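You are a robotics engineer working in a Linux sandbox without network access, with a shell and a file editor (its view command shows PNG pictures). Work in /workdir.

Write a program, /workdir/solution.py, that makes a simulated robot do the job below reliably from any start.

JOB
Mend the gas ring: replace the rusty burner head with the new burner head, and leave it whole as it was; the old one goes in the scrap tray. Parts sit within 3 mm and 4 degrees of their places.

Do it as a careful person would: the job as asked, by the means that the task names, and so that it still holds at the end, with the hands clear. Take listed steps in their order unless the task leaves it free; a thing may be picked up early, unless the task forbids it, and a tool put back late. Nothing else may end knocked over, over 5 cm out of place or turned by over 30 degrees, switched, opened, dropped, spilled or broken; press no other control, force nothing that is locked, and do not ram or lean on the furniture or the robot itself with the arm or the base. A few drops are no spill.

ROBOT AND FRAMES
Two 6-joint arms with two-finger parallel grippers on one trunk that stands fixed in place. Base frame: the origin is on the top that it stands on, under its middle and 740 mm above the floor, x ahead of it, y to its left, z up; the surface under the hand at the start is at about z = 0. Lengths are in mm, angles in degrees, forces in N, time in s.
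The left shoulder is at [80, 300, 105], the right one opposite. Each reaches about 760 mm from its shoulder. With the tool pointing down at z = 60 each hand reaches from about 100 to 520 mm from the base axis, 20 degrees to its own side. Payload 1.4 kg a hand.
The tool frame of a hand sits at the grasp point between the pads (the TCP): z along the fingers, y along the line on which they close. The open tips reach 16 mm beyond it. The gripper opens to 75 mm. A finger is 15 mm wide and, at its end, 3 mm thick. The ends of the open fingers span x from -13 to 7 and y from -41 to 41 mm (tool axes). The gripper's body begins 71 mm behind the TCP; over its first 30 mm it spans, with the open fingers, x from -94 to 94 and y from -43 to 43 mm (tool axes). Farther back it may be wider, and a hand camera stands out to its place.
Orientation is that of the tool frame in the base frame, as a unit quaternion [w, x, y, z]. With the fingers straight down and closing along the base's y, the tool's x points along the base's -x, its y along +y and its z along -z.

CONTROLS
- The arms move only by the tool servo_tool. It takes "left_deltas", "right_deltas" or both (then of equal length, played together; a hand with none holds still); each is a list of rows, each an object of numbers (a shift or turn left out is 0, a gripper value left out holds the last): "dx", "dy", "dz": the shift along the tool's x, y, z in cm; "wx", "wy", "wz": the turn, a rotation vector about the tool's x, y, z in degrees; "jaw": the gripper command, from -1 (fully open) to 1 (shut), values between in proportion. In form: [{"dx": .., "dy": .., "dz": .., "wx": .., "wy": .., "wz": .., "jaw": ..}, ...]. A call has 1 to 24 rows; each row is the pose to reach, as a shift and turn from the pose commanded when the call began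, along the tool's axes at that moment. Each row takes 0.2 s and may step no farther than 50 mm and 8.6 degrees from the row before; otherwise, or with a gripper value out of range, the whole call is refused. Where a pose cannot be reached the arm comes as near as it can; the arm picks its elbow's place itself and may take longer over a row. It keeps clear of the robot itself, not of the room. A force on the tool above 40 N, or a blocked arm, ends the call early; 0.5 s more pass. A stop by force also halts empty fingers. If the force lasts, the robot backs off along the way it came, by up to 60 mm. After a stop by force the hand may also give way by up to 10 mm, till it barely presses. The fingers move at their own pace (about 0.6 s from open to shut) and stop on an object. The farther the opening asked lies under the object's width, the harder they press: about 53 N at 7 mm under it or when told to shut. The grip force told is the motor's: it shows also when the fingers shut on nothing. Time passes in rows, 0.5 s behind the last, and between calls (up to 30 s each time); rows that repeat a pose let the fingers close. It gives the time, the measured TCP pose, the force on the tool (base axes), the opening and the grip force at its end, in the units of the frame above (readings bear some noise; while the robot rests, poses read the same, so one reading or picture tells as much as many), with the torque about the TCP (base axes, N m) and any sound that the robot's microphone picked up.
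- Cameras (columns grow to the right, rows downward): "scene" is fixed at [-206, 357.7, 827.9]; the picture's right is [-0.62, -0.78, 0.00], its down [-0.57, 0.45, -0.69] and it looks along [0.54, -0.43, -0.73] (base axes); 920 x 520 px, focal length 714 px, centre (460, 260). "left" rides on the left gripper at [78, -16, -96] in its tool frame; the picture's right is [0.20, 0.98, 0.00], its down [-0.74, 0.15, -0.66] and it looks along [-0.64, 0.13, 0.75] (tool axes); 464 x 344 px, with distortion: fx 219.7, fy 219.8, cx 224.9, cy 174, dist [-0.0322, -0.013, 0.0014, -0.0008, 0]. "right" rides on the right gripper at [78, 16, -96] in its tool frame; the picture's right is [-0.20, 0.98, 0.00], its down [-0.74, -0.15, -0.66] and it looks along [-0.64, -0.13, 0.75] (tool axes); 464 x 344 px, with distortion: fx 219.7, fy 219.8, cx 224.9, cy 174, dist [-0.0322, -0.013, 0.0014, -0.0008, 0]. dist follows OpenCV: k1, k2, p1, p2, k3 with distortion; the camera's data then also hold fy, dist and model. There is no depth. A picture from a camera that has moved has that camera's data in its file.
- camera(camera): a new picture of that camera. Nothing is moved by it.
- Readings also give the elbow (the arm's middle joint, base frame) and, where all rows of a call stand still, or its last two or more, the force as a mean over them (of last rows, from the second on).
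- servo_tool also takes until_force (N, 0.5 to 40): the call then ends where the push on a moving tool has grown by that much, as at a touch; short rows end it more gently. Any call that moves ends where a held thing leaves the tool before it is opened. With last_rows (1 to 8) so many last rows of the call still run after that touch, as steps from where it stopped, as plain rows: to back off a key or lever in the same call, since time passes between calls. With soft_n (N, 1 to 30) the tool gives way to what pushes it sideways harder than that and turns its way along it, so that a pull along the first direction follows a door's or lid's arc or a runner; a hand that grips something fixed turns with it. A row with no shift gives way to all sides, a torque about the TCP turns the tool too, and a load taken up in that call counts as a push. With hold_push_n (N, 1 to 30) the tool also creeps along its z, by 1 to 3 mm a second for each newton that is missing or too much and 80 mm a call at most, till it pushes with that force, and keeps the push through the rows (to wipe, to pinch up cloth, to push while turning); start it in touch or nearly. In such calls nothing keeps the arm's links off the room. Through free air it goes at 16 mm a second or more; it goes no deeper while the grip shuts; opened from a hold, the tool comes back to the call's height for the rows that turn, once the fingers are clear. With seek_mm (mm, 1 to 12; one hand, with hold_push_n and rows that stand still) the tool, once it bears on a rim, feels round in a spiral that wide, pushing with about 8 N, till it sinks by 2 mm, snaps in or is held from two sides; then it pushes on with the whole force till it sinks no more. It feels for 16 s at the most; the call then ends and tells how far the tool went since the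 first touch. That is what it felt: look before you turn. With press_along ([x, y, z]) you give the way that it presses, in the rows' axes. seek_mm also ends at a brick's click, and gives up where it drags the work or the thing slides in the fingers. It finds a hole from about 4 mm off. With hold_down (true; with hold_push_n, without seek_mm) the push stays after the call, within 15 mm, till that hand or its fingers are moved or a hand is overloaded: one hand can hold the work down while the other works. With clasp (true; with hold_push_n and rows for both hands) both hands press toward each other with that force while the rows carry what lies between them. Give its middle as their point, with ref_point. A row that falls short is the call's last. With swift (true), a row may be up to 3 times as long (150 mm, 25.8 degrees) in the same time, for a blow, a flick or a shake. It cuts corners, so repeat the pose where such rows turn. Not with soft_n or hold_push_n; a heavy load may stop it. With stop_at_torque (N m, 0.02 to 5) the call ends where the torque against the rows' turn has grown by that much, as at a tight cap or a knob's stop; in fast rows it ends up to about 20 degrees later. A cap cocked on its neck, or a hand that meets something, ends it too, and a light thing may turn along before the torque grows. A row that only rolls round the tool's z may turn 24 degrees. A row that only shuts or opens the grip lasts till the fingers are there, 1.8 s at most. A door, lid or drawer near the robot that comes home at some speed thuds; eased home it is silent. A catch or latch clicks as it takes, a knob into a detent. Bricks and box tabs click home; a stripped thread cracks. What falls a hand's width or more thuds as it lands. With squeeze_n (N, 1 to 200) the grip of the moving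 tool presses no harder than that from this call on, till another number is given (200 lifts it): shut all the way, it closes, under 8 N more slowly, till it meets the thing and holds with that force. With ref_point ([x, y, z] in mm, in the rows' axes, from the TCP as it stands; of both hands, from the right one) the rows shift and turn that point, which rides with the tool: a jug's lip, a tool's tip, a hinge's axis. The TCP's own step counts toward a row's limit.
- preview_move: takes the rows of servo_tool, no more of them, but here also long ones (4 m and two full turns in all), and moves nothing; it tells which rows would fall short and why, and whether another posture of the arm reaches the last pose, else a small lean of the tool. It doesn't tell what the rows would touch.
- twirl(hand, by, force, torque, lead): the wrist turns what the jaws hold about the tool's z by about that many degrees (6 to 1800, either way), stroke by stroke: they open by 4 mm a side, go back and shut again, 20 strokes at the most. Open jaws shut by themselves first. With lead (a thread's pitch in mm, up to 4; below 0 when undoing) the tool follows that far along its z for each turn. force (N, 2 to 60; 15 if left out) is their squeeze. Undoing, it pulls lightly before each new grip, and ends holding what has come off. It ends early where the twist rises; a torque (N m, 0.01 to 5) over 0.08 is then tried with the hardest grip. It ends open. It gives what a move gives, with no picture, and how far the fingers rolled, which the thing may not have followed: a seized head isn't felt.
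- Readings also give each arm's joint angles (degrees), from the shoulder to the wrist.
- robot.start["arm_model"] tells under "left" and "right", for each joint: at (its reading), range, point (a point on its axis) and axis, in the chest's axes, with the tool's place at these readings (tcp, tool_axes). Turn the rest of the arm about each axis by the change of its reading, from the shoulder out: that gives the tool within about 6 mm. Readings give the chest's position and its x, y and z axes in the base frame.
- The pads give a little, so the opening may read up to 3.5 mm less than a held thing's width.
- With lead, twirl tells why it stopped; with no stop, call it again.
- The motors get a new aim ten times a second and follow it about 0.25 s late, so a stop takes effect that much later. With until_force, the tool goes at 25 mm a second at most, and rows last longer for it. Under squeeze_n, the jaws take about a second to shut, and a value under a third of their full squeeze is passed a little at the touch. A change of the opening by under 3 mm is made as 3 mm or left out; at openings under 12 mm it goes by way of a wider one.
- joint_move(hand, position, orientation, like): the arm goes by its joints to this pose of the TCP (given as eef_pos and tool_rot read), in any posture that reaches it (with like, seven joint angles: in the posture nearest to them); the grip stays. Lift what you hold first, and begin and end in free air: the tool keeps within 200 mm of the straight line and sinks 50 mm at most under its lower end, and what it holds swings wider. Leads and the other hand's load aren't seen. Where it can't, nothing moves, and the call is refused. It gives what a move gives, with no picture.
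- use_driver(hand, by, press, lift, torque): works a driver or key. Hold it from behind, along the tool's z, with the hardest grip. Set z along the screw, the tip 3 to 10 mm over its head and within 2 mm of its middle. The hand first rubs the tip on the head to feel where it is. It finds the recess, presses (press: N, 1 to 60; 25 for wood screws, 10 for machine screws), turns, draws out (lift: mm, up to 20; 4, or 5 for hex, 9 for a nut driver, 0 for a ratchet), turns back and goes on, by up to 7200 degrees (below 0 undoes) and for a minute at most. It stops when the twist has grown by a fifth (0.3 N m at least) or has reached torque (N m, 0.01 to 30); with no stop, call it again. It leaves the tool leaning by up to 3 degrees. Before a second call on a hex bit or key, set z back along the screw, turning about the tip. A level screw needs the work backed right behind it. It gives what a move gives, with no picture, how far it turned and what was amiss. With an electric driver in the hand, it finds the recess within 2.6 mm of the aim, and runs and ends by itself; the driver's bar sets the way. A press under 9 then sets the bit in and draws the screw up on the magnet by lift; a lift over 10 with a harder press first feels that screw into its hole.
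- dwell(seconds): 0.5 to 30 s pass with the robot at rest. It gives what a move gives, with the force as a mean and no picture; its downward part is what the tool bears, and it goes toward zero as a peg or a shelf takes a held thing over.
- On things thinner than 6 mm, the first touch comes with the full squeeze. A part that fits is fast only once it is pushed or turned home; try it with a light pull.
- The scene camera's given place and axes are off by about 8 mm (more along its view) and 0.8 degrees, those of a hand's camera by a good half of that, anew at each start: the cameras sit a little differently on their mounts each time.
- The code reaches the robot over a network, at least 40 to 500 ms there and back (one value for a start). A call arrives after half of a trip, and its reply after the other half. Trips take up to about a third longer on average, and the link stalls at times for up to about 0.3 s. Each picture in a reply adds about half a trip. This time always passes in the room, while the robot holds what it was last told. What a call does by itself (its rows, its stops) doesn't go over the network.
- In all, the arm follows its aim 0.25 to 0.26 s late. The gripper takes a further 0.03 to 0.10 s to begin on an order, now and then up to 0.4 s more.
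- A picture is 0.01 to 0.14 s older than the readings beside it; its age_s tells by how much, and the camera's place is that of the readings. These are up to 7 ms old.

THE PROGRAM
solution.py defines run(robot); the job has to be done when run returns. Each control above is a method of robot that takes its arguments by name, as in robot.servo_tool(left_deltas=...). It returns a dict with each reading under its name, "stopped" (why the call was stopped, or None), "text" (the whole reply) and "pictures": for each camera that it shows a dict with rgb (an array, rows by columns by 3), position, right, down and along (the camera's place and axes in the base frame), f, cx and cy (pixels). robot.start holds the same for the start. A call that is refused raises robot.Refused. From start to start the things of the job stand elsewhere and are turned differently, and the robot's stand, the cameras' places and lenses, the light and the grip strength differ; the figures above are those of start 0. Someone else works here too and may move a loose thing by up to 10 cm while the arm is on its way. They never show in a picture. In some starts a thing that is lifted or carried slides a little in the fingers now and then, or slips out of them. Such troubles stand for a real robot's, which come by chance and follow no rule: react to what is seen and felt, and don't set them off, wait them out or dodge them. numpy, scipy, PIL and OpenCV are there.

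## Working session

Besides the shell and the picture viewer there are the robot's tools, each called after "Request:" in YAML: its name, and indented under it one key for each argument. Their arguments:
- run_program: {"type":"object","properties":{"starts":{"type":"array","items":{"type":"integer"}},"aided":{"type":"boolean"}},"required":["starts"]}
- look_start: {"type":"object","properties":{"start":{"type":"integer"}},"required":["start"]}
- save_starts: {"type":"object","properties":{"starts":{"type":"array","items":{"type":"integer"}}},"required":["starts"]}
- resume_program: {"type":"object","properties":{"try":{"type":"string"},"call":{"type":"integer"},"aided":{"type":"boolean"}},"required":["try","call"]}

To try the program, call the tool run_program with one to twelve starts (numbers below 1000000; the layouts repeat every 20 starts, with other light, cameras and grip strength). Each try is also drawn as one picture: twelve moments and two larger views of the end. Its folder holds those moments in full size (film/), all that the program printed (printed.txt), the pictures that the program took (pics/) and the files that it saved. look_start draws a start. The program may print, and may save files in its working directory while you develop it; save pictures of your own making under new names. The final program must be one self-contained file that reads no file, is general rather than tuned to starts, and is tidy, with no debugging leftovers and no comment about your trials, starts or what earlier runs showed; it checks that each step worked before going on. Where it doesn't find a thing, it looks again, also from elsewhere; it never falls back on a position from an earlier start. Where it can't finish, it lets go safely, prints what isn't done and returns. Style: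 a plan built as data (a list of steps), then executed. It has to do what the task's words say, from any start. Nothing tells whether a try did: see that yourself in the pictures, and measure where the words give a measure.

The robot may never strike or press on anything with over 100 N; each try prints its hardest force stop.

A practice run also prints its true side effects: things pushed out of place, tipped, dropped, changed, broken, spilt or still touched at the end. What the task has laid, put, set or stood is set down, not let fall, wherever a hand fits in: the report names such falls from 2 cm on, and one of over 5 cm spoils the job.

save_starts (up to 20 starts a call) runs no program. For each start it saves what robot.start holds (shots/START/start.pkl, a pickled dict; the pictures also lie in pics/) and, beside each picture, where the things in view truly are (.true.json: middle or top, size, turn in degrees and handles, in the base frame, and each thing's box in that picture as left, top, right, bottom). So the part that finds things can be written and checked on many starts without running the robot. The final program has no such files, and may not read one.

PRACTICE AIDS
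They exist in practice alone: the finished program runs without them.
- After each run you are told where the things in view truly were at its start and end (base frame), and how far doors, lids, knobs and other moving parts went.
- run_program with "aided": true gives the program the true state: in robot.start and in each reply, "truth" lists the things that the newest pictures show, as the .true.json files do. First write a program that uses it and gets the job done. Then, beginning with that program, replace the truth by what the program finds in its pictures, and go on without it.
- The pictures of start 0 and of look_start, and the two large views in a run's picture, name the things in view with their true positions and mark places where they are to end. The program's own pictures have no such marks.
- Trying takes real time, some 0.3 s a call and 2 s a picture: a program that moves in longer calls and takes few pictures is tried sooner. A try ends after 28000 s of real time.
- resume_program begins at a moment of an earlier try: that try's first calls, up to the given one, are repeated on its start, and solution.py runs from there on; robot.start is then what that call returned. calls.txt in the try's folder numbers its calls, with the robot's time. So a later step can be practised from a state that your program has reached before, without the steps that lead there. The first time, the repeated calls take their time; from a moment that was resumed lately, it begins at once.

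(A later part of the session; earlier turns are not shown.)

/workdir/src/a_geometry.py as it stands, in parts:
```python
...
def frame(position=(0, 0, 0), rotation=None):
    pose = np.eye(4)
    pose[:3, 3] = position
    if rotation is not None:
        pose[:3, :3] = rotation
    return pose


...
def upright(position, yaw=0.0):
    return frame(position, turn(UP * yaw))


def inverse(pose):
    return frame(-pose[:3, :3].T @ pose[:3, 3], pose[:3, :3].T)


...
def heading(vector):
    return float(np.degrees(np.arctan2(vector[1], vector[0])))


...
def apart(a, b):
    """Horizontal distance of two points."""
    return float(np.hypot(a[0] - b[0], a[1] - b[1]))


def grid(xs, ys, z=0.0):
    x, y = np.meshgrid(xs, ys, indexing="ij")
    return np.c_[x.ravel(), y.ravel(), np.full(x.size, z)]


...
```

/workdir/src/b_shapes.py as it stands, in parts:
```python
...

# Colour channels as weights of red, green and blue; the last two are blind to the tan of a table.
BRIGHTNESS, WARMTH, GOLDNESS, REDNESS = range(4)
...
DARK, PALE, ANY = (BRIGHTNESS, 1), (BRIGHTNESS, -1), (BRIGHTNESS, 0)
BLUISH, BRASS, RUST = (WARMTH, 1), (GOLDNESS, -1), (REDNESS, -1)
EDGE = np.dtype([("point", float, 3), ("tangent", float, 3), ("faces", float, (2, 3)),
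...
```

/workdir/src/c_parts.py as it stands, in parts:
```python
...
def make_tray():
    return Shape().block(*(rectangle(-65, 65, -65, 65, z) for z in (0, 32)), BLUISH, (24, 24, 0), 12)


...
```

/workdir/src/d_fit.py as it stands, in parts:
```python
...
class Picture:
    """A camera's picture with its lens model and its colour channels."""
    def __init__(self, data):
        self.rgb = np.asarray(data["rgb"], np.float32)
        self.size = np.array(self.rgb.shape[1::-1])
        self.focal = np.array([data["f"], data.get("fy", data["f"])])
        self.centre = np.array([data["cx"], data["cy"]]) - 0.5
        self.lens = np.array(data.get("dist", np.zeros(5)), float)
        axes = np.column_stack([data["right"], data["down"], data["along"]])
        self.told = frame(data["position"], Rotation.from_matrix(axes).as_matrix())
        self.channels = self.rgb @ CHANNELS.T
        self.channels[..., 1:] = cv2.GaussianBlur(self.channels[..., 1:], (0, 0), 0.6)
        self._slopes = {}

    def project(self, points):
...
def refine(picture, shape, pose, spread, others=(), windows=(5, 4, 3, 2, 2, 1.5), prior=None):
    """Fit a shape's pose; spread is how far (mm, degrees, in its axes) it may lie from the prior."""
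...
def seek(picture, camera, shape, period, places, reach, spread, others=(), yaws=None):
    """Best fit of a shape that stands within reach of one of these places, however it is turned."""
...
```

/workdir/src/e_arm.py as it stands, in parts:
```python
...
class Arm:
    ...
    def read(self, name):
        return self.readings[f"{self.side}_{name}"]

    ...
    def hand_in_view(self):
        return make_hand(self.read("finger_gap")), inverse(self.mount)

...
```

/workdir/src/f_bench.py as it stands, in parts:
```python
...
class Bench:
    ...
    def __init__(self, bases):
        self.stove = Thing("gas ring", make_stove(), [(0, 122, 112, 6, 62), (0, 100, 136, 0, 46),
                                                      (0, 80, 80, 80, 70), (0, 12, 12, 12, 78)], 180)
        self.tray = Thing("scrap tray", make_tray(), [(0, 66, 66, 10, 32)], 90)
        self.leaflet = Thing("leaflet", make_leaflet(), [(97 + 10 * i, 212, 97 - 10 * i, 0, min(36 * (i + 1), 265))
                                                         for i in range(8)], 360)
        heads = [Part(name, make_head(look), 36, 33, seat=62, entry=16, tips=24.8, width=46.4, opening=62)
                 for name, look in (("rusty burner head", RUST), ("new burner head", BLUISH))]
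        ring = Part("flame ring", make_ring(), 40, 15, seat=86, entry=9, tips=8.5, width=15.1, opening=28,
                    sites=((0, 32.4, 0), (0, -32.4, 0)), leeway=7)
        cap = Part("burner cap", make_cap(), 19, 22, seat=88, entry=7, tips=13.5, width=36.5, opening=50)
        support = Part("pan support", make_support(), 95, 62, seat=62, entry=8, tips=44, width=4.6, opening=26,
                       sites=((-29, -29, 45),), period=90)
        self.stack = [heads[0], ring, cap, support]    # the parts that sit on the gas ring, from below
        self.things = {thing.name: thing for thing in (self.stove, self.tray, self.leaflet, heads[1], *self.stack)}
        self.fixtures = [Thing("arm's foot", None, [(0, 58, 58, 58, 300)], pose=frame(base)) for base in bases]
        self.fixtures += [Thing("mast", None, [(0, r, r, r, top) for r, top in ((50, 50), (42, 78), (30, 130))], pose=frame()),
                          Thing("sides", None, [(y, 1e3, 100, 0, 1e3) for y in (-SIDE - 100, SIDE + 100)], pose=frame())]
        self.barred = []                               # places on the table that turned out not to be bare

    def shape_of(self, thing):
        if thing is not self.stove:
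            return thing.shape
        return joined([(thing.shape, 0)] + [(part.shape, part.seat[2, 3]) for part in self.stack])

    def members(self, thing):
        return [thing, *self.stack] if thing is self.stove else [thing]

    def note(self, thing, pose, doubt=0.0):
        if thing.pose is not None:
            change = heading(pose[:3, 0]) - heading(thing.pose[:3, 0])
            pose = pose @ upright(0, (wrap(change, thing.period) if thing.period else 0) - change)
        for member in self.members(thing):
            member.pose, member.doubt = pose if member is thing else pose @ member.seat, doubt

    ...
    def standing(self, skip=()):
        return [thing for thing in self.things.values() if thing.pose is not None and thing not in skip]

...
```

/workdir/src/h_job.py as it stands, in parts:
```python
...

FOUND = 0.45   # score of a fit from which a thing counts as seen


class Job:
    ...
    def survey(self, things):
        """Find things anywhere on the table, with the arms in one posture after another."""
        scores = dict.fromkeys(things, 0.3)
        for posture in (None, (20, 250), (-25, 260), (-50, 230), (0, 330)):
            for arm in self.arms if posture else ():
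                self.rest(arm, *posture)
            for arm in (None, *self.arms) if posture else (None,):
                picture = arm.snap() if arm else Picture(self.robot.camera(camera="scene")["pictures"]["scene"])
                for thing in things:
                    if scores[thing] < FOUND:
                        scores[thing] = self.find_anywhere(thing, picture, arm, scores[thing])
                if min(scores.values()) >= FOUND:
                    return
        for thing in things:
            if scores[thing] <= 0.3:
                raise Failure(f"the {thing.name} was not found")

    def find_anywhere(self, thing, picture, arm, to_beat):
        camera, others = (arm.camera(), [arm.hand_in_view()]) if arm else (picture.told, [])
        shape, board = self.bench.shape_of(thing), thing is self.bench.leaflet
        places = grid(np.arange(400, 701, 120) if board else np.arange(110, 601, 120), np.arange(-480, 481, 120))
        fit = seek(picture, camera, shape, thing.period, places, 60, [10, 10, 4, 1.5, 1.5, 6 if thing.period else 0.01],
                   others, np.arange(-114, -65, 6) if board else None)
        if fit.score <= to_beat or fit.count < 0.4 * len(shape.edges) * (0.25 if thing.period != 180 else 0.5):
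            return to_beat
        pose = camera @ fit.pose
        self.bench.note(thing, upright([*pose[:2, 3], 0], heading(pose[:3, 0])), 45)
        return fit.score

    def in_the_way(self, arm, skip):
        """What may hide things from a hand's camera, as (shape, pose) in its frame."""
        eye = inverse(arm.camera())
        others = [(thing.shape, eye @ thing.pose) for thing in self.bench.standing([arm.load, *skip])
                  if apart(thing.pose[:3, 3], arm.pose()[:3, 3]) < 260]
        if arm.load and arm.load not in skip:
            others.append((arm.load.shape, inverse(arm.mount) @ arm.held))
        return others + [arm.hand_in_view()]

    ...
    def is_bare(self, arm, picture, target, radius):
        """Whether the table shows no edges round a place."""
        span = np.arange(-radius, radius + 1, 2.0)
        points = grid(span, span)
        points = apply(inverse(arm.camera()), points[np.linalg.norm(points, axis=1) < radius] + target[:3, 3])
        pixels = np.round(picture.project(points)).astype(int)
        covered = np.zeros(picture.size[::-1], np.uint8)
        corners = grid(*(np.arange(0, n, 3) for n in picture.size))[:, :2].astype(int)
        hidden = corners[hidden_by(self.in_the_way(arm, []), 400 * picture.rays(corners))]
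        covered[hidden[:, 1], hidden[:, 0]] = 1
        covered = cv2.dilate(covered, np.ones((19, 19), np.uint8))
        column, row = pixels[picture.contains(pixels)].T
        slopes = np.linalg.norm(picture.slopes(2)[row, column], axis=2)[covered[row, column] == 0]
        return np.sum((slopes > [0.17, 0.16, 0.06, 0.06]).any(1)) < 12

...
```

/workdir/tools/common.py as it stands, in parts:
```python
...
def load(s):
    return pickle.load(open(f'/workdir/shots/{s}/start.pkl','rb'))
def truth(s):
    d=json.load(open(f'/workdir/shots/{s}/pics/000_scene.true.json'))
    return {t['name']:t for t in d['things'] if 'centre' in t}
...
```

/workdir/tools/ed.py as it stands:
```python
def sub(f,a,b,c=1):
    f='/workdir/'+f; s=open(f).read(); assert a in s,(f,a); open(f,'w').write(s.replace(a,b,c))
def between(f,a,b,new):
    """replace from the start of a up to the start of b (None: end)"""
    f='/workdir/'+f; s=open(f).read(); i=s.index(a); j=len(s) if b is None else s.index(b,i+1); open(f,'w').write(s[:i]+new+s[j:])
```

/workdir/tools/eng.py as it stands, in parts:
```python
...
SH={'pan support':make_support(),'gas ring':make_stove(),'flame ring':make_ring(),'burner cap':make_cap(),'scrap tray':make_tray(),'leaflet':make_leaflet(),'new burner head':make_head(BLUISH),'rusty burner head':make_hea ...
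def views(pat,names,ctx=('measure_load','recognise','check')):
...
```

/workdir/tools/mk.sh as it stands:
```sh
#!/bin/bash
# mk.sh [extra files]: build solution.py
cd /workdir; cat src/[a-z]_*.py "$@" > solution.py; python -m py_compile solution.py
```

```bash
cd /workdir/tools; export OMP_NUM_THREADS=1 OPENBLAS_NUM_THREADS=1; cat det2.py; python det2.py 2>&1 | cut -c1-150 | tail -22
```

```text
from det import *
T={'stove':(stove,90,'pan support'),'head':(make_head(BLUISH),0,'new burner head'),'tray':(make_tray(),90,'scrap tray'),'rusty':(make_head(RUST),0,'pan support'),'ring':(make_ring(),0,'pan support'),'cap':(make_cap(),0,'pan support'),'sup':(make_support(),90,'pan support')}
def one(s):
    d=load(s); p=Picture(d['pictures']['scene']); t=truth(s); out=f'{s:2d}'
    for k,(sh,per,name) in T.items():
        G=grid(np.arange(110,601,120),np.arange(-480,481,120)); G=G[np.abs(G-t[name]['centre'])[:,:2].max(1)>(130 if k in('head','tray') else 190)]
        f=seek(p,p.told,sh,per,G,60)
        P=p.told@f.pose
        out+=f' | {k} {f.score:.2f} ({P[0,3]:4.0f},{P[1,3]:4.0f})'
    return out
if __name__=='__main__':
    for r in Pool(2).imap(one,range(20)): print(r)
 0 | stove 0.19 ( 546, -90) | head 0.39 ( 583,-149) | tray 0.38 ( 534,-511) | rusty 0.33 ( 577,  25) | ring 0.26 ( 621,-172) | cap 0.59 ( 596,  22) | 
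 1 | stove 0.23 ( 599, -25) | head 0.44 ( 578,  44) | tray 0.36 ( 500, 468) | rusty 0.29 ( 578, 184) | ring 0.23 ( 492, 429) | cap 0.57 ( 594, 199) | 
 2 | stove 0.21 ( 527, -19) | head 0.38 ( 597, -53) | tray 0.38 (  94,-269) | rusty 0.33 ( 605, 116) | ring 0.24 ( 613, 109) | cap 0.56 ( 637,  93) | 
 3 | stove 0.17 ( 485,-214) | head 0.39 ( 320, 192) | tray 0.28 ( 260, 152) | rusty 0.23 ( 489,-179) | ring 0.18 ( 628, -81) | cap 0.48 ( 338,-231) | 
 4 | stove 0.26 ( 545, 362) | head 0.35 ( 295, 370) | tray 0.44 ( 373, 262) | rusty 0.31 ( 576, 273) | ring 0.28 ( 592, 289) | cap 0.60 ( 638, 523) | 
 5 | stove 0.22 ( 486,  18) | head 0.28 ( 347,   1) | tray 0.37 ( 559, 262) | rusty 0.36 ( 543,  40) | ring 0.24 ( 547,-167) | cap 0.59 ( 559,  35) | 
 6 | stove 0.26 ( 613, 448) | head 0.37 ( 300, 259) | tray 0.32 ( 521, 447) | rusty 0.30 ( 575, -18) | ring 0.28 ( 597,  22) | cap 0.60 ( 597, 153) | 
 7 | stove 0.22 ( 535, -52) | head 0.37 ( 599, -95) | tray 0.32 ( 496,-552) | rusty 0.33 ( 609,  83) | ring 0.26 ( 621,  70) | cap 0.49 ( 245,-192) | 
 8 | stove 0.23 ( 462,-306) | head 0.42 ( 554, -72) | tray 0.38 (  86,-274) | rusty 0.33 ( 544,  95) | ring 0.23 ( 481,-481) | cap 0.58 ( 467,-287) | 
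 9 | stove 0.15 ( 499, -34) | head 0.24 ( 510,-418) | tray 0.34 ( 571, 261) | rusty 0.26 ( 535,-120) | ring 0.21 ( 598,-179) | cap 0.46 ( 328,-153) | 
10 | stove 0.20 ( 559,  33) | head 0.31 ( 371, 228) | tray 0.39 (  89,-272) | rusty 0.29 ( 601,  77) | ring 0.25 ( 610,  82) | cap 0.59 ( 140,  18) | 
11 | stove 0.19 ( 240, -56) | head 0.38 ( 585,  48) | tray 0.31 ( 571,-227) | rusty 0.30 ( 567,  68) | ring 0.29 ( 577,  47) | cap 0.68 ( 582,  33) | 
12 | stove 0.26 ( 534, 265) | head 0.45 ( 549, -27) | tray 0.40 ( 561, -57) | rusty 0.35 ( 553, 127) | ring 0.29 ( 583, 169) | cap 0.67 ( 574, 123) | 
13 | stove 0.13 ( 121,  95) | head 0.29 ( 400, 151) | tray 0.31 ( 356, 145) | rusty 0.27 ( 583, 147) | ring 0.24 ( 623, 218) | cap 0.51 ( 614, 496) | 
14 | stove 0.19 ( 513,   7) | head 0.50 ( 550,  -1) | tray 0.38 (  96, 316) | rusty 0.35 ( 555, 167) | ring 0.24 ( 559, -19) | cap 0.60 ( 566, 136) | 
15 | stove 0.26 ( 500, 188) | head 0.35 ( 409, 243) | tray 0.40 ( 102, 259) | rusty 0.32 ( 546,  -7) | ring 0.27 ( 596, 175) | cap 0.72 ( 565, -23) | 
16 | stove 0.28 ( 517, 145) | head 0.43 ( 412, 177) | tray 0.45 ( 284, 146) | rusty 0.29 ( 560,-202) | ring 0.31 ( 410, 196) | cap 0.57 ( 518, -58) | 
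17 | stove 0.22 ( 647, 374) | head 0.26 ( 371, 304) | tray 0.23 ( 367, 148) | rusty 0.31 ( 611, 293) | ring 0.22 ( 365, 302) | cap 0.47 ( 647, 533) | 
18 | stove 0.26 ( 510, 386) | head 0.38 (  52, 101) | tray 0.31 (  78, 368) | rusty 0.40 ( 625, 307) | ring 0.34 ( 642, 320) | cap 0.65 ( 296,-185) | 
19 | stove 0.22 ( 476,-204) | head 0.36 ( 301, 323) | tray 0.34 ( 348, 199) | rusty 0.31 ( 616, 201) | ring 0.25 ( 625, 210) | cap 0.60 ( 468,-114) | 
```

```bash
cd /workdir; export OMP_NUM_THREADS=1 OPENBLAS_NUM_THREADS=1; python - <<'E'
import sys; sys.path.insert(0,'tools')
from ed import *
f='src/h_job.py'
sub(f,'''FOUND = 0.45   # score of a fit from which a thing counts as seen
''','''FOUND = 0.45    # score of a fit from which a thing counts as seen where it is expected
SURE = 0.6      # and from which it does anywhere
''') if 'FOUND = 0.45   #' in open(f).read() else print('no')
sub(f,'if scores[thing] < FOUND:','if scores[thing] < SURE:')
sub(f,'min(scores.values()) >= FOUND','min(scores.values()) >= SURE')
between(f,'    def find_anywhere','    def in_the_way','''    def find_anywhere(self, thing, picture, arm, to_beat):
        """Look for a thing all over the table; returns the best score that it has had."""
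        camera, shape, board = arm.camera() if arm else picture.told, self.bench.shape_of(thing), thing is self.bench.leaflet
        others = [(other.shape, inverse(camera) @ other.pose) for other in self.bench.standing(self.bench.members(thing))]
        places = grid(np.arange(400, 701, 120) if board else np.arange(110, 601, 120), np.arange(-480, 481, 120))
        fit = seek(picture, camera, shape, thing.period, places, 60, [10, 10, 4, 1.5, 1.5, 6 if thing.period else 0.01],
                   others + [arm.hand_in_view()] if arm else others, np.arange(-114, -65, 6) if board else None)
        if fit.score <= to_beat or fit.count < max(45, len(shape.edges) / 8):
            return to_beat
        pose = camera @ fit.pose
        self.bench.note(thing, upright([*pose[:2, 3], 0], heading(pose[:3, 0])), 45)
        return fit.score

''')
sub('src/f_bench.py','(self.stove, self.tray, self.leaflet, heads[1]','(self.leaflet, self.stove, self.tray, heads[1]')
E
grep -n "^FOUND\|^SURE" src/h_job.py; cat > tools/det3.py <<'E'
from eng import *
import time
from multiprocessing import Pool
cv2.setNumThreads(1)
class R: pass
def one(s):
    d=load(s); r=R(); r.start=d; j=Job(r); p=Picture(d['pictures']['scene']); t=truth(s); out=f'{s:2d}'; t0=time.time()
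    for th in list(j.bench.things.values())[:4]:
        sc=j.find_anywhere(th,p,None,0.3); n='pan support' if th is j.bench.stove else th.name
        W=upright([*t[n]['centre'][:2],0],t[n]['yaw'])@frame([0,-96*(n=='leaflet'),0])
        out+=f' {n[:4]} {sc:.2f} '+('--' if th.pose is None else f'e{apart(th.pose[:3,3],W[:3,3]):.0f}')
    return out+f' {time.time()-t0:.0f}s'
if __name__=='__main__':
    for r in Pool(2).imap(one,range(20)): print(r)
E
cd tools; python det3.py | paste - -; ./mk.sh exp/dbg.py
```

```text
5:FOUND = 0.45    # score of a fit from which a thing counts as seen where it is expected
6:SURE = 0.6      # and from which it does anywhere
 0 leaf 0.80 e14 pan  0.65 e7 scra 0.71 e7 new  0.79 e5 11s	 1 leaf 0.85 e25 pan  0.77 e21 scra 0.78 e16 new  0.34 e18 11s
 2 leaf 0.72 e15 pan  0.84 e12 scra 0.99 e8 new  0.80 e9 11s	 3 leaf 0.61 e32 pan  0.73 e25 scra 0.74 e19 new  0.79 e18 11s
 4 leaf 0.75 e26 pan  0.83 e19 scra 0.70 e25 new  0.49 e14 13s	 5 leaf 0.71 e7 pan  0.58 e7 scra 0.65 e9 new  0.77 e7 11s
 6 leaf 0.82 e21 pan  0.80 e20 scra 0.53 e11 new  0.84 e16 11s	 7 leaf 0.67 e23 pan  0.79 e19 scra 0.81 e34 new  0.82 e23 11s
 8 leaf 0.72 e10 pan  0.86 e10 scra 0.51 e694 new  0.77 e9 12s	 9 leaf 0.54 e32 pan  0.62 e7 scra 0.75 e23 new  0.69 e16 11s
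10 leaf 0.77 e19 pan  0.79 e13 scra 0.74 e12 new  0.82 e13 12s	11 leaf 0.61 e17 pan  0.88 e22 scra 0.44 e14 new  0.84 e15 11s
12 leaf 0.95 e16 pan  0.86 e13 scra 0.46 e9 new  0.81 e12 11s	13 leaf 0.79 e23 pan  0.79 e23 scra 0.38 e582 new  0.75 e21 11s
14 leaf 0.75 e8 pan  0.87 e8 scra 0.40 e11 new  0.83 e7 12s	15 leaf 0.88 e19 pan  0.70 e16 scra 0.81 e31 new  0.91 e15 11s
16 leaf 0.74 e15 pan  0.78 e22 scra 0.63 e2 new  0.68 e1 10s	17 leaf 0.60 e24 pan  0.78 e21 scra 0.76 e10 new  0.69 e12 11s
18 leaf 0.75 e50 pan  0.80 e34 scra 0.73 e41 new  0.62 e33 11s	19 leaf 0.74 e35 pan  0.79 e24 scra 0.81 e34 new  0.82 e26 11s
```

```bash
cd /workdir; export OMP_NUM_THREADS=1 OPENBLAS_NUM_THREADS=1; python - <<'E'
import sys; sys.path.insert(0,'tools')
from ed import *
sub('src/b_shapes.py','BLUISH, BRASS, RUST = (WARMTH, 1), (GOLDNESS, -1), (REDNESS, -1)','BLUISH, BLUE, BRASS, RUST = (WARMTH, 1), (REDNESS, 1), (GOLDNESS, -1), (REDNESS, -1)')
sub('src/c_parts.py','(0, 32)), BLUISH','(0, 32)), BLUE')
E
cd tools; python det3.py | cut -d' ' -f1-20 | sed -E 's/leaf.*scra/scra/' | paste - - -; cat > /tmp/t7.py <<'E'
import sys; sys.path.insert(0,'/workdir/tools')
from eng import *
V=views('008_*',('scrap tray',))
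for v in V:
    f=refine(v['pic'],SH['scrap tray'],v['pose'],v['spread0'],v['others']); print('%.2f>%.2f n%d'%(v['score'],f.score,f.count),end=' | ')
E
python /tmp/t7.py
```

```text
 0 scra 0.63 e9 new  0.79 e5 11s	 1 scra 0.71 e15 new  0.34 e18 11s	 2 scra 0.94 e10 new  0.80 e9 11s
 3 scra 0.66 e20 new  0.79 e18 11s	 4 scra 0.68 e26 new  0.49 e14 11s	 5 scra 0.52 e9 new  0.77 e7 11s
 6 scra 0.45 e12 new  0.84 e16 11s	 7 scra 0.60 e35 new  0.82 e23 11s	 8 scra 0.30 -- new  0.77 e9 11s
 9 scra 0.45 e26 new  0.69 e16 10s	10 scra 0.66 e14 new  0.82 e13 11s	11 scra 0.42 e14 new  0.84 e15 11s
12 scra 0.45 e8 new  0.81 e12 11s	13 scra 0.33 e30 new  0.75 e21 10s	14 scra 0.38 e16 new  0.83 e7 12s
15 scra 0.78 e35 new  0.91 e15 11s	16 scra 0.51 e6 new  0.68 e1 11s	17 scra 0.60 e8 new  0.69 e12 11s
18 scra 0.51 e38 new  0.62 e33 11s	19 scra 0.72 e33 new  0.82 e26 12s	
0.86>0.67 n60 | 0.73>0.53 n82 | 0.76>0.53 n83 | 0.90>0.76 n68 | 0.79>0.57 n71 | 0.88>0.68 n64 | 0.95>0.84 n66 | 0.97>0.84 n53 | 0.88>0.74 n73 | 0.91>0.77 n72 | 0.94>0.80 n71 | 0.96>0.88 n54 | 0.78>0.60 n74 | 0.76>0.62 n79 | 0.77>0.66 n77 | 0.85>0.78 n71 | 
```

```bash
cd /workdir; export OMP_NUM_THREADS=1 OPENBLAS_NUM_THREADS=1; python - <<'E'
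import sys; sys.path.insert(0,'tools')
from ed import *
between('src/b_shapes.py','# Colour channels','EDGE =','''# Colour channels as weights of red, green and blue; the last three are blind to the tan of a table.
BRIGHTNESS, WARMTH, GOLDNESS, REDNESS, BLUENESS = range(5)
CHANNELS = np.array([[1 / 3, 1 / 3, 1 / 3], [1, 1, -2], [0.44, 0.48, -1.23], [1.32, -1.44, 0], [-0.8, 0, 0.8]], np.float32)
# How an edge shows: (channel, sign of the step going outward; 0 for either sign).
DARK, PALE, ANY = (BRIGHTNESS, 1), (BRIGHTNESS, -1), (BRIGHTNESS, 0)
GREY, BRASS, RUST, BLUE = (WARMTH, 1), (GOLDNESS, -1), (REDNESS, -1), (BLUENESS, -1)
''')
sub('src/f_bench.py','BLUISH','GREY'); sub('tools/eng.py','BLUISH','GREY')
sub('src/d_fit.py','''        self._slopes = {}
''','''        self.channels[..., BLUENESS] = self.channels[..., BLUENESS].clip(0)
        self._slopes = {}
''')
sub('src/h_job.py','0.06, 0.06]','0.06, 0.06, 0.06]')
E
cd tools; python det3.py | cut -d' ' -f1-20 | sed -E 's/leaf.*scra/scra/' | paste - - -; python /tmp/t7.py
```

```text
 0 scra 0.66 e7 new  0.79 e5 11s	 1 scra 0.49 e15 new  0.34 e18 11s	 2 scra 0.99 e17 new  0.80 e9 11s
 3 scra 0.61 e20 new  0.79 e18 11s	 4 scra 0.59 e22 new  0.49 e14 11s	 5 scra 0.64 e8 new  0.77 e7 11s
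 6 scra 0.44 e13 new  0.84 e16 11s	 7 scra 0.51 e32 new  0.82 e23 11s	 8 scra 0.30 -- new  0.77 e9 11s
 9 scra 0.49 e35 new  0.69 e16 10s	10 scra 0.65 e10 new  0.82 e13 12s	11 scra 0.44 e18 new  0.84 e15 12s
12 scra 0.45 e9 new  0.81 e12 11s	13 scra 0.32 e33 new  0.75 e21 11s	14 scra 0.40 e16 new  0.83 e7 12s
15 scra 0.74 e30 new  0.91 e15 12s	16 scra 0.49 e8 new  0.68 e1 11s	17 scra 0.61 e9 new  0.69 e12 11s
18 scra 0.69 e37 new  0.62 e33 11s	19 scra 0.73 e34 new  0.82 e26 11s	
0.86>0.86 n61 | 0.73>0.69 n83 | 0.76>0.69 n83 | 0.90>0.86 n71 | 0.79>0.62 n71 | 0.88>0.84 n67 | 0.95>0.89 n70 | 0.97>0.95 n52 | 0.88>0.89 n74 | 0.91>0.91 n73 | 0.94>0.95 n71 | 0.96>0.97 n54 | 0.78>0.70 n75 | 0.76>0.76 n78 | 0.77>0.77 n77 | 0.85>0.84 n72 | 
```

```bash
cd /workdir; tools/mk.sh exp/dbg.py
```

```text
(no output)
```

Request:
run_program:
  starts: [4,7,8,9,10,11,12,13,14,15]
  aided: true

```text
start 4: the program ran to its end; ended at 399 s after 254 calls; force stops 0; side effects: none; picture: runs/009_start4/film.png
truly, at the start (base frame, mm): gas ring middle [324.0, 206.0, 39.0], turned -79.0 degrees; new burner head middle [137.0, -149.0, 17.0], turned -128.0 degrees; flame ring middle [313.0, 204.0, 94.0], turned -79.0 degrees; burner cap middle [313.0, 204.0, 99.0], turned -79.0 degrees; pan support middle [313.0, 204.0, 93.0], turned -79.0 degrees; rusty burner head middle [313.0, 204.0, 79.0], turned -79.0 degrees; scrap tray top [412.0, -192.0, 4.0], turned -84.0 degrees; scrap tray middle [412.0, -192.0, 16.0], turned -84.0 degrees; leaflet middle [591.0, 139.0, 133.0], turned -87.0 degrees; gas ring knob middle [208.0, 122.0, 34.0], turned to 0.0 degrees (shut 0.0, open 90.0)
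truly, at the end (base frame, mm): gas ring middle [324.0, 206.0, 39.0], turned -79.0 degrees; new burner head middle [313.0, 204.0, 79.0], turned -26.0 degrees; flame ring middle [313.0, 203.0, 94.0], turned -105.0 degrees; burner cap middle [313.0, 204.0, 99.0], turned -79.0 degrees; pan support middle [313.0, 203.0, 93.0], turned -79.0 degrees; rusty burner head middle [419.0, -194.0, 21.0], turned 179.0 degrees; scrap tray top [412.0, -192.0, 4.0], turned -84.0 degrees; scrap tray middle [412.0, -192.0, 16.0], turned -84.0 degrees; gas ring knob middle [209.0, 122.0, 34.0], turned to 0.0 degrees (shut 0.0, open 90.0); leaflet middle [591.0, 139.0, 133.0], turned -87.0 degrees; tube lid middle [292.0, -800.0, 15.0], turned 90.0 degrees
truly, parts that move: gas ring knob turns from 0 (shut) to 90 (open) degrees: 0 at the start, 0 to 0 on the way, 0 at the end

start 7: the program ran to its end; ended at 116 s after 66 calls; force stops 0; side effects: none; picture: runs/009_start7/film.png
truly, at the start (base frame, mm): gas ring middle [306.0, 121.0, 39.0], turned -123.0 degrees; new burner head middle [244.0, -164.0, 17.0], turned 121.0 degrees; flame ring middle [296.0, 128.0, 94.0], turned -123.0 degrees; burner cap middle [296.0, 128.0, 99.0], turned -123.0 degrees; pan support middle [296.0, 128.0, 93.0], turned -123.0 degrees; rusty burner head middle [296.0, 128.0, 79.0], turned -123.0 degrees; scrap tray top [423.0, -245.0, 4.0], turned -113.0 degrees; scrap tray middle [423.0, -245.0, 16.0], turned -113.0 degrees; gas ring knob middle [165.0, 142.0, 34.0], turned to 0.0 degrees (shut 0.0, open 90.0); leaflet middle [632.0, 70.0, 133.0], turned -89.0 degrees
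truly, at the end (base frame, mm): gas ring middle [306.0, 121.0, 39.0], turned -123.0 degrees; new burner head middle [244.0, -164.0, 17.0], turned 121.0 degrees; flame ring middle [296.0, 128.0, 94.0], turned -123.0 degrees; burner cap middle [297.0, 127.0, 99.0], turned -122.0 degrees; pan support middle [379.0, 393.0, 31.0], turned -28.0 degrees; rusty burner head middle [296.0, 128.0, 79.0], turned -123.0 degrees; scrap tray top [423.0, -245.0, 4.0], turned -113.0 degrees; scrap tray middle [423.0, -245.0, 16.0], turned -113.0 degrees; gas ring knob middle [165.0, 142.0, 34.0], turned to 0.0 degrees (shut 0.0, open 90.0)
truly, parts that move: gas ring knob turns from 0 (shut) to 90 (open) degrees: 0 at the start, 0 to 0 on the way, 0 at the end
Trying again: the left arm was stopped: stopped in row 3 (left hand): the held thing left the tool; the commanded pose is now the measured one.
Trying again: no hand has the room and reach to move the burner cap.
Trying again: no hand has the room and reach to move the burner cap.
Trying again: no hand has the room and reach to move the burner cap.
Trying again: no hand has the room and reach to move the burner cap.
Trying again: no hand has the room and reach to move the burner cap.
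Stopped: the burner cap could not be brought to the table. Not done: burner cap to the table; flame ring to the table; rusty burner head to the scrap tray; new burner head to the gas ring; flame ring to the gas ring; burner cap to the gas ring; pan support to the gas ring

start 8: the program ran to its end; ended at 332 s after 227 calls; force stops 0; side effects: none; picture: runs/009_start8/film.png
truly, at the start (base frame, mm): gas ring middle [264.0, 9.0, 39.0], turned -47.0 degrees; new burner head middle [470.0, -277.0, 17.0], turned -75.0 degrees; flame ring middle [255.0, 1.0, 94.0], turned -47.0 degrees; burner cap middle [255.0, 1.0, 99.0], turned -47.0 degrees; pan support middle [255.0, 1.0, 93.0], turned -47.0 degrees; rusty burner head middle [255.0, 1.0, 79.0], turned -47.0 degrees; scrap tray top [520.0, -412.0, 4.0], turned -88.0 degrees; scrap tray middle [520.0, -412.0, 16.0], turned -88.0 degrees; gas ring knob middle [209.0, -123.0, 34.0], turned to 0.0 degrees (shut 0.0, open 90.0); leaflet middle [589.0, 74.0, 133.0], turned -84.0 degrees
truly, at the end (base frame, mm): gas ring middle [264.0, 9.0, 39.0], turned -47.0 degrees; new burner head middle [256.0, 2.0, 79.0], turned -20.0 degrees; flame ring middle [256.0, 3.0, 94.0], turned -46.0 degrees; burner cap middle [256.0, 2.0, 99.0], turned 0.0 degrees; pan support middle [256.0, 0.0, 93.0], turned 42.0 degrees; rusty burner head middle [527.0, -412.0, 21.0], turned -121.0 degrees; scrap tray top [520.0, -412.0, 4.0], turned -88.0 degrees; scrap tray middle [520.0, -412.0, 16.0], turned -88.0 degrees; gas ring knob middle [209.0, -123.0, 34.0], turned to 0.0 degrees (shut 0.0, open 90.0); leaflet middle [589.0, 74.0, 133.0], turned -84.0 degrees
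truly, parts that move: gas ring knob turns from 0 (shut) to 90 (open) degrees: 0 at the start, 0 to 0 on the way, 0 at the end

start 9: the program ran to its end; ended at 413 s after 326 calls; force stops 0; side effects: none; picture: runs/009_start9/film.png
truly, at the start (base frame, mm): gas ring middle [264.0, 97.0, 39.0], turned -107.0 degrees; new burner head middle [343.0, -162.0, 17.0], turned 147.0 degrees; flame ring middle [252.0, 100.0, 94.0], turned -107.0 degrees; burner cap middle [252.0, 100.0, 99.0], turned -107.0 degrees; pan support middle [252.0, 100.0, 93.0], turned -107.0 degrees; rusty burner head middle [252.0, 100.0, 79.0], turned -107.0 degrees; scrap tray top [373.0, -311.0, 4.0], turned -92.0 degrees; scrap tray middle [373.0, -311.0, 16.0], turned -92.0 degrees; gas ring knob middle [122.0, 76.0, 34.0], turned to 0.0 degrees (shut 0.0, open 90.0); leaflet middle [608.0, 0.0, 133.0], turned -85.0 degrees
truly, at the end (base frame, mm): gas ring middle [264.0, 97.0, 39.0], turned -107.0 degrees; flame ring middle [138.0, 455.0, 8.0], turned 22.0 degrees; burner cap middle [242.0, 434.0, 11.0], turned -26.0 degrees; pan support middle [382.0, 341.0, 31.0], turned -38.0 degrees; rusty burner head middle [381.0, -312.0, 21.0], turned -177.0 degrees; scrap tray top [373.0, -311.0, 4.0], turned -92.0 degrees; scrap tray middle [373.0, -311.0, 16.0], turned -92.0 degrees
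truly, parts that move: gas ring knob turns from 0 (shut) to 90 (open) degrees: 0 at the start, 0 to 0 on the way, 0 at the end
Trying again: the left arm was stopped: stopped in row 4 (left hand): the held thing left the tool; the commanded pose is now the measured one.
Trying again: the fingers could not be lined up with the flame ring.
Trying again: the fingers could not be lined up with the flame ring.
Trying again: the fingers could not be lined up with the flame ring.
Trying again: the fingers could not be lined up with the flame ring.
Trying again: the fingers could not be lined up with the flame ring.
Stopped: the flame ring could not be brought to the gas ring. Not done: flame ring to the gas ring; burner cap to the gas ring; pan support to the gas ring

start 10: the program ran to its end; ended at 386 s after 257 calls; force stops 0; side effects: none; picture: runs/009_start10/film.png
truly, at the start (base frame, mm): gas ring middle [381.0, 97.0, 39.0], turned -88.0 degrees; new burner head middle [136.0, 3.0, 17.0], turned 54.0 degrees; flame ring middle [369.0, 97.0, 94.0], turned -88.0 degrees; burner cap middle [369.0, 97.0, 99.0], turned -88.0 degrees; pan support middle [369.0, 97.0, 93.0], turned -88.0 degrees; rusty burner head middle [369.0, 97.0, 79.0], turned -88.0 degrees; scrap tray top [416.0, -308.0, 4.0], turned 82.0 degrees; scrap tray middle [416.0, -308.0, 16.0], turned 82.0 degrees; gas ring knob middle [253.0, 32.0, 34.0], turned to 0.0 degrees (shut 0.0, open 90.0); leaflet middle [630.0, 34.0, 133.0], turned -88.0 degrees
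truly, at the end (base frame, mm): gas ring middle [381.0, 97.0, 39.0], turned -88.0 degrees; new burner head middle [369.0, 97.0, 79.0], turned 97.0 degrees; flame ring middle [370.0, 98.0, 94.0], turned -46.0 degrees; burner cap middle [369.0, 97.0, 99.0], turned -72.0 degrees; pan support middle [370.0, 95.0, 93.0], turned -88.0 degrees; rusty burner head middle [421.0, -311.0, 21.0], turned -139.0 degrees; scrap tray top [416.0, -308.0, 4.0], turned 82.0 degrees; scrap tray middle [416.0, -308.0, 16.0], turned 82.0 degrees; gas ring knob middle [253.0, 32.0, 34.0], turned to 0.0 degrees (shut 0.0, open 90.0)
truly, parts that move: gas ring knob turns from 0 (shut) to 90 (open) degrees: 0 at the start, 0 to 0 on the way, 0 at the end
Trying again: the scrap tray is not where it was thought to be.
Trying again: the scrap tray was not where it had been.
Trying again: the fingers did not shut on the flame ring.

start 11: the program ran to its end; ended at 332 s after 250 calls; force stops 1, the hardest at 42 N; side effects: none; picture: runs/009_start11/film.png
truly, at the start (base frame, mm): gas ring middle [297.0, 107.0, 39.0], turned -31.0 degrees; new burner head middle [161.0, -125.0, 17.0], turned -87.0 degrees; flame ring middle [291.0, 97.0, 94.0], turned -31.0 degrees; burner cap middle [291.0, 97.0, 99.0], turned -31.0 degrees; pan support middle [291.0, 97.0, 93.0], turned -31.0 degrees; rusty burner head middle [291.0, 97.0, 79.0], turned -31.0 degrees; scrap tray top [434.0, -329.0, 4.0], turned -104.0 degrees; scrap tray middle [434.0, -329.0, 16.0], turned -104.0 degrees; gas ring knob middle [282.0, -35.0, 34.0], turned to 0.0 degrees (shut 0.0, open 90.0); leaflet middle [608.0, -2.0, 133.0], turned -81.0 degrees
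truly, at the end (base frame, mm): gas ring middle [297.0, 107.0, 39.0], turned -31.0 degrees; new burner head middle [291.0, 97.0, 79.0], turned -53.0 degrees; flame ring middle [395.0, 338.0, 8.0], turned -156.0 degrees; burner cap middle [292.0, 97.0, 99.0], turned 17.0 degrees; pan support middle [292.0, 95.0, 93.0], turned 59.0 degrees; rusty burner head middle [434.0, -329.0, 21.0], turned -99.0 degrees; scrap tray top [434.0, -329.0, 4.0], turned -104.0 degrees; scrap tray middle [434.0, -329.0, 16.0], turned -104.0 degrees; gas ring knob middle [282.0, -35.0, 34.0], turned to 0.0 degrees (shut 0.0, open 90.0)
truly, parts that move: gas ring knob turns from 0 (shut) to 90 (open) degrees: 0 at the start, 0 to 0 on the way, 0 at the end
Trying again: the left arm was stopped: stopped in row 3 (left hand): the force on the tool passed its limit at 42 N (the readings are from after the stop); the commanded pose is now the measured one.

start 12: the program ran to its end; ended at 339 s after 251 calls; force stops 0; side effects: none; picture: runs/009_start12/film.png
truly, at the start (base frame, mm): gas ring middle [314.0, 215.0, 39.0], turned -113.0 degrees; new burner head middle [379.0, -14.0, 17.0], turned -79.0 degrees; flame ring middle [303.0, 219.0, 94.0], turned -113.0 degrees; burner cap middle [303.0, 219.0, 99.0], turned -113.0 degrees; pan support middle [303.0, 219.0, 93.0], turned -113.0 degrees; rusty burner head middle [303.0, 219.0, 79.0], turned -113.0 degrees; scrap tray middle [247.0, -238.0, 16.0], turned -58.0 degrees; gas ring knob middle [171.0, 210.0, 34.0], turned to 0.0 degrees (shut 0.0, open 90.0); leaflet middle [586.0, 100.0, 133.0], turned -90.0 degrees
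truly, at the end (base frame, mm): gas ring middle [314.0, 215.0, 39.0], turned -113.0 degrees; new burner head middle [304.0, 220.0, 79.0], turned -52.0 degrees; flame ring middle [303.0, 221.0, 94.0], turned -119.0 degrees; burner cap middle [303.0, 220.0, 99.0], turned -74.0 degrees; pan support middle [304.0, 220.0, 93.0], turned -113.0 degrees; rusty burner head middle [250.0, -234.0, 21.0], turned 155.0 degrees; scrap tray middle [247.0, -238.0, 16.0], turned -58.0 degrees; gas ring knob middle [171.0, 210.0, 34.0], turned to 0.0 degrees (shut 0.0, open 90.0); leaflet middle [586.0, 100.0, 133.0], turned -90.0 degrees
truly, parts that move: gas ring knob turns from 0 (shut) to 90 (open) degrees: 0 at the start, 0 to 0 on the way, 0 at the end
Trying again: the scrap tray is not where it was thought to be.

start 13: the program ran to its end; ended at 404 s after 232 calls; force stops 0; side effects: none; picture: runs/009_start13/film.png
truly, at the start (base frame, mm): gas ring middle [321.0, 112.0, 39.0], turned -76.0 degrees; new burner head middle [290.0, -115.0, 17.0], turned -176.0 degrees; flame ring middle [309.0, 109.0, 94.0], turned -76.0 degrees; burner cap middle [309.0, 109.0, 99.0], turned -76.0 degrees; pan support middle [309.0, 109.0, 93.0], turned -76.0 degrees; rusty burner head middle [309.0, 109.0, 79.0], turned -76.0 degrees; scrap tray middle [488.0, -207.0, 16.0], turned -95.0 degrees; leaflet middle [637.0, 97.0, 133.0], turned -91.0 degrees; gas ring knob middle [209.0, 21.0, 34.0], turned to 0.0 degrees (shut 0.0, open 90.0)
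truly, at the end (base frame, mm): gas ring middle [321.0, 112.0, 39.0], turned -76.0 degrees; new burner head middle [310.0, 109.0, 79.0], turned -149.0 degrees; flame ring middle [310.0, 109.0, 94.0], turned 26.0 degrees; burner cap middle [309.0, 109.0, 99.0], turned -42.0 degrees; pan support middle [310.0, 107.0, 93.0], turned -76.0 degrees; rusty burner head middle [489.0, -205.0, 21.0], turned -127.0 degrees; scrap tray top [488.0, -207.0, 4.0], turned -95.0 degrees; scrap tray middle [488.0, -207.0, 16.0], turned -95.0 degrees; gas ring knob middle [210.0, 21.0, 34.0], turned to 0.0 degrees (shut 0.0, open 90.0); leaflet middle [637.0, 97.0, 133.0], turned -91.0 degrees
truly, parts that move: gas ring knob turns from 0 (shut) to 90 (open) degrees: 0 at the start, 0 to 0 on the way, 0 at the end

start 14: the program ran to its end; ended at 410 s after 344 calls; force stops 0; side effects: ring cap is still touched; picture: runs/009_start14/film.png
truly, at the start (base frame, mm): gas ring middle [314.0, 94.0, 39.0], turned -68.0 degrees; new burner head middle [446.0, -156.0, 17.0], turned -106.0 degrees; flame ring middle [303.0, 89.0, 94.0], turned -68.0 degrees; burner cap middle [303.0, 89.0, 99.0], turned -68.0 degrees; pan support middle [303.0, 89.0, 93.0], turned -68.0 degrees; rusty burner head middle [303.0, 89.0, 79.0], turned -68.0 degrees; scrap tray top [439.0, -290.0, 4.0], turned -82.0 degrees; scrap tray middle [439.0, -290.0, 16.0], turned -82.0 degrees; leaflet middle [589.0, 129.0, 133.0], turned -89.0 degrees; gas ring knob middle [215.0, -10.0, 34.0], turned to 0.0 degrees (shut 0.0, open 90.0)
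truly, at the end (base frame, mm): gas ring middle [314.0, 94.0, 39.0], turned -68.0 degrees; new burner head middle [303.0, 90.0, 79.0], turned -89.0 degrees; flame ring middle [304.0, 90.0, 94.0], turned 34.0 degrees; burner cap middle [157.0, 453.0, 13.0], turned 62.0 degrees; pan support middle [338.0, 403.0, 31.0], turned -23.0 degrees; rusty burner head middle [449.0, -289.0, 21.0], turned -121.0 degrees; scrap tray top [439.0, -290.0, 4.0], turned -82.0 degrees; scrap tray middle [439.0, -290.0, 16.0], turned -82.0 degrees; gas ring knob middle [215.0, -10.0, 34.0], turned to 0.0 degrees (shut 0.0, open 90.0)
truly, parts that move: gas ring knob turns from 0 (shut) to 90 (open) degrees: 0 at the start, 0 to 0 on the way, 0 at the end
Trying again: the right arm was stopped: stopped in row 3 (right hand): the held thing left the tool; the commanded pose is now the measured one.
Trying again: the right arm was stopped: stopped in row 8 (right hand): the held thing left the tool; the commanded pose is now the measured one.
Trying again: the scrap tray is not where it was thought to be.
Trying again: the burner cap did not go down to its place.
Trying again: the burner cap did not go down to its place.
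Trying again: the burner cap did not go down to its place.
Trying again: the burner cap did not go down to its place.
Trying again: the burner cap did not go down to its place.
Trying again: the burner cap did not go down to its place.
Stopped: the burner cap could not be brought to the gas ring. Not done: burner cap to the gas ring; pan support to the gas ring
While clearing the hands: the burner cap did not go down to its place.

start 15: the program ran to its end; ended at 416 s after 267 calls; force stops 0; side effects: none; picture: runs/009_start15/film.png
truly, at the start (base frame, mm): gas ring middle [280.0, 262.0, 39.0], turned -73.0 degrees; new burner head middle [110.0, -14.0, 17.0], turned -32.0 degrees; flame ring middle [268.0, 258.0, 94.0], turned -73.0 degrees; burner cap middle [268.0, 258.0, 99.0], turned -73.0 degrees; pan support middle [269.0, 257.0, 93.0], turned -70.0 degrees; rusty burner head middle [268.0, 258.0, 79.0], turned -73.0 degrees; scrap tray top [467.0, -214.0, 4.0], turned -59.0 degrees; scrap tray middle [467.0, -214.0, 16.0], turned -59.0 degrees; leaflet middle [567.0, 113.0, 133.0], turned -94.0 degrees; gas ring knob middle [173.0, 166.0, 34.0], turned to 0.0 degrees (shut 0.0, open 90.0)
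truly, at the end (base frame, mm): gas ring middle [280.0, 262.0, 39.0], turned -73.0 degrees; new burner head middle [269.0, 259.0, 79.0], turned 79.0 degrees; flame ring middle [270.0, 258.0, 94.0], turned -75.0 degrees; burner cap middle [270.0, 259.0, 99.0], turned -56.0 degrees; pan support middle [269.0, 259.0, 93.0], turned -74.0 degrees; rusty burner head middle [472.0, -214.0, 21.0], turned 177.0 degrees; scrap tray top [467.0, -214.0, 4.0], turned -59.0 degrees; gas ring knob middle [173.0, 166.0, 34.0], turned to 0.0 degrees (shut 0.0, open 90.0); scrap tray middle [467.0, -214.0, 16.0], turned -59.0 degrees; leaflet middle [567.0, 113.0, 133.0], turned -94.0 degrees; bamboo tube middle [332.0, -760.0, 35.0], turned -120.0 degrees; tube lid middle [242.0, -750.0, 15.0], turned 90.0 degrees; bamboo tube middle [422.0, -760.0, 35.0], turned -170.0 degrees
truly, parts that move: gas ring knob turns from 0 (shut) to 90 (open) degrees: 0 at the start, 0 to 0 on the way, 0 at the end
Trying again: the fingers did not shut on the burner cap.
```

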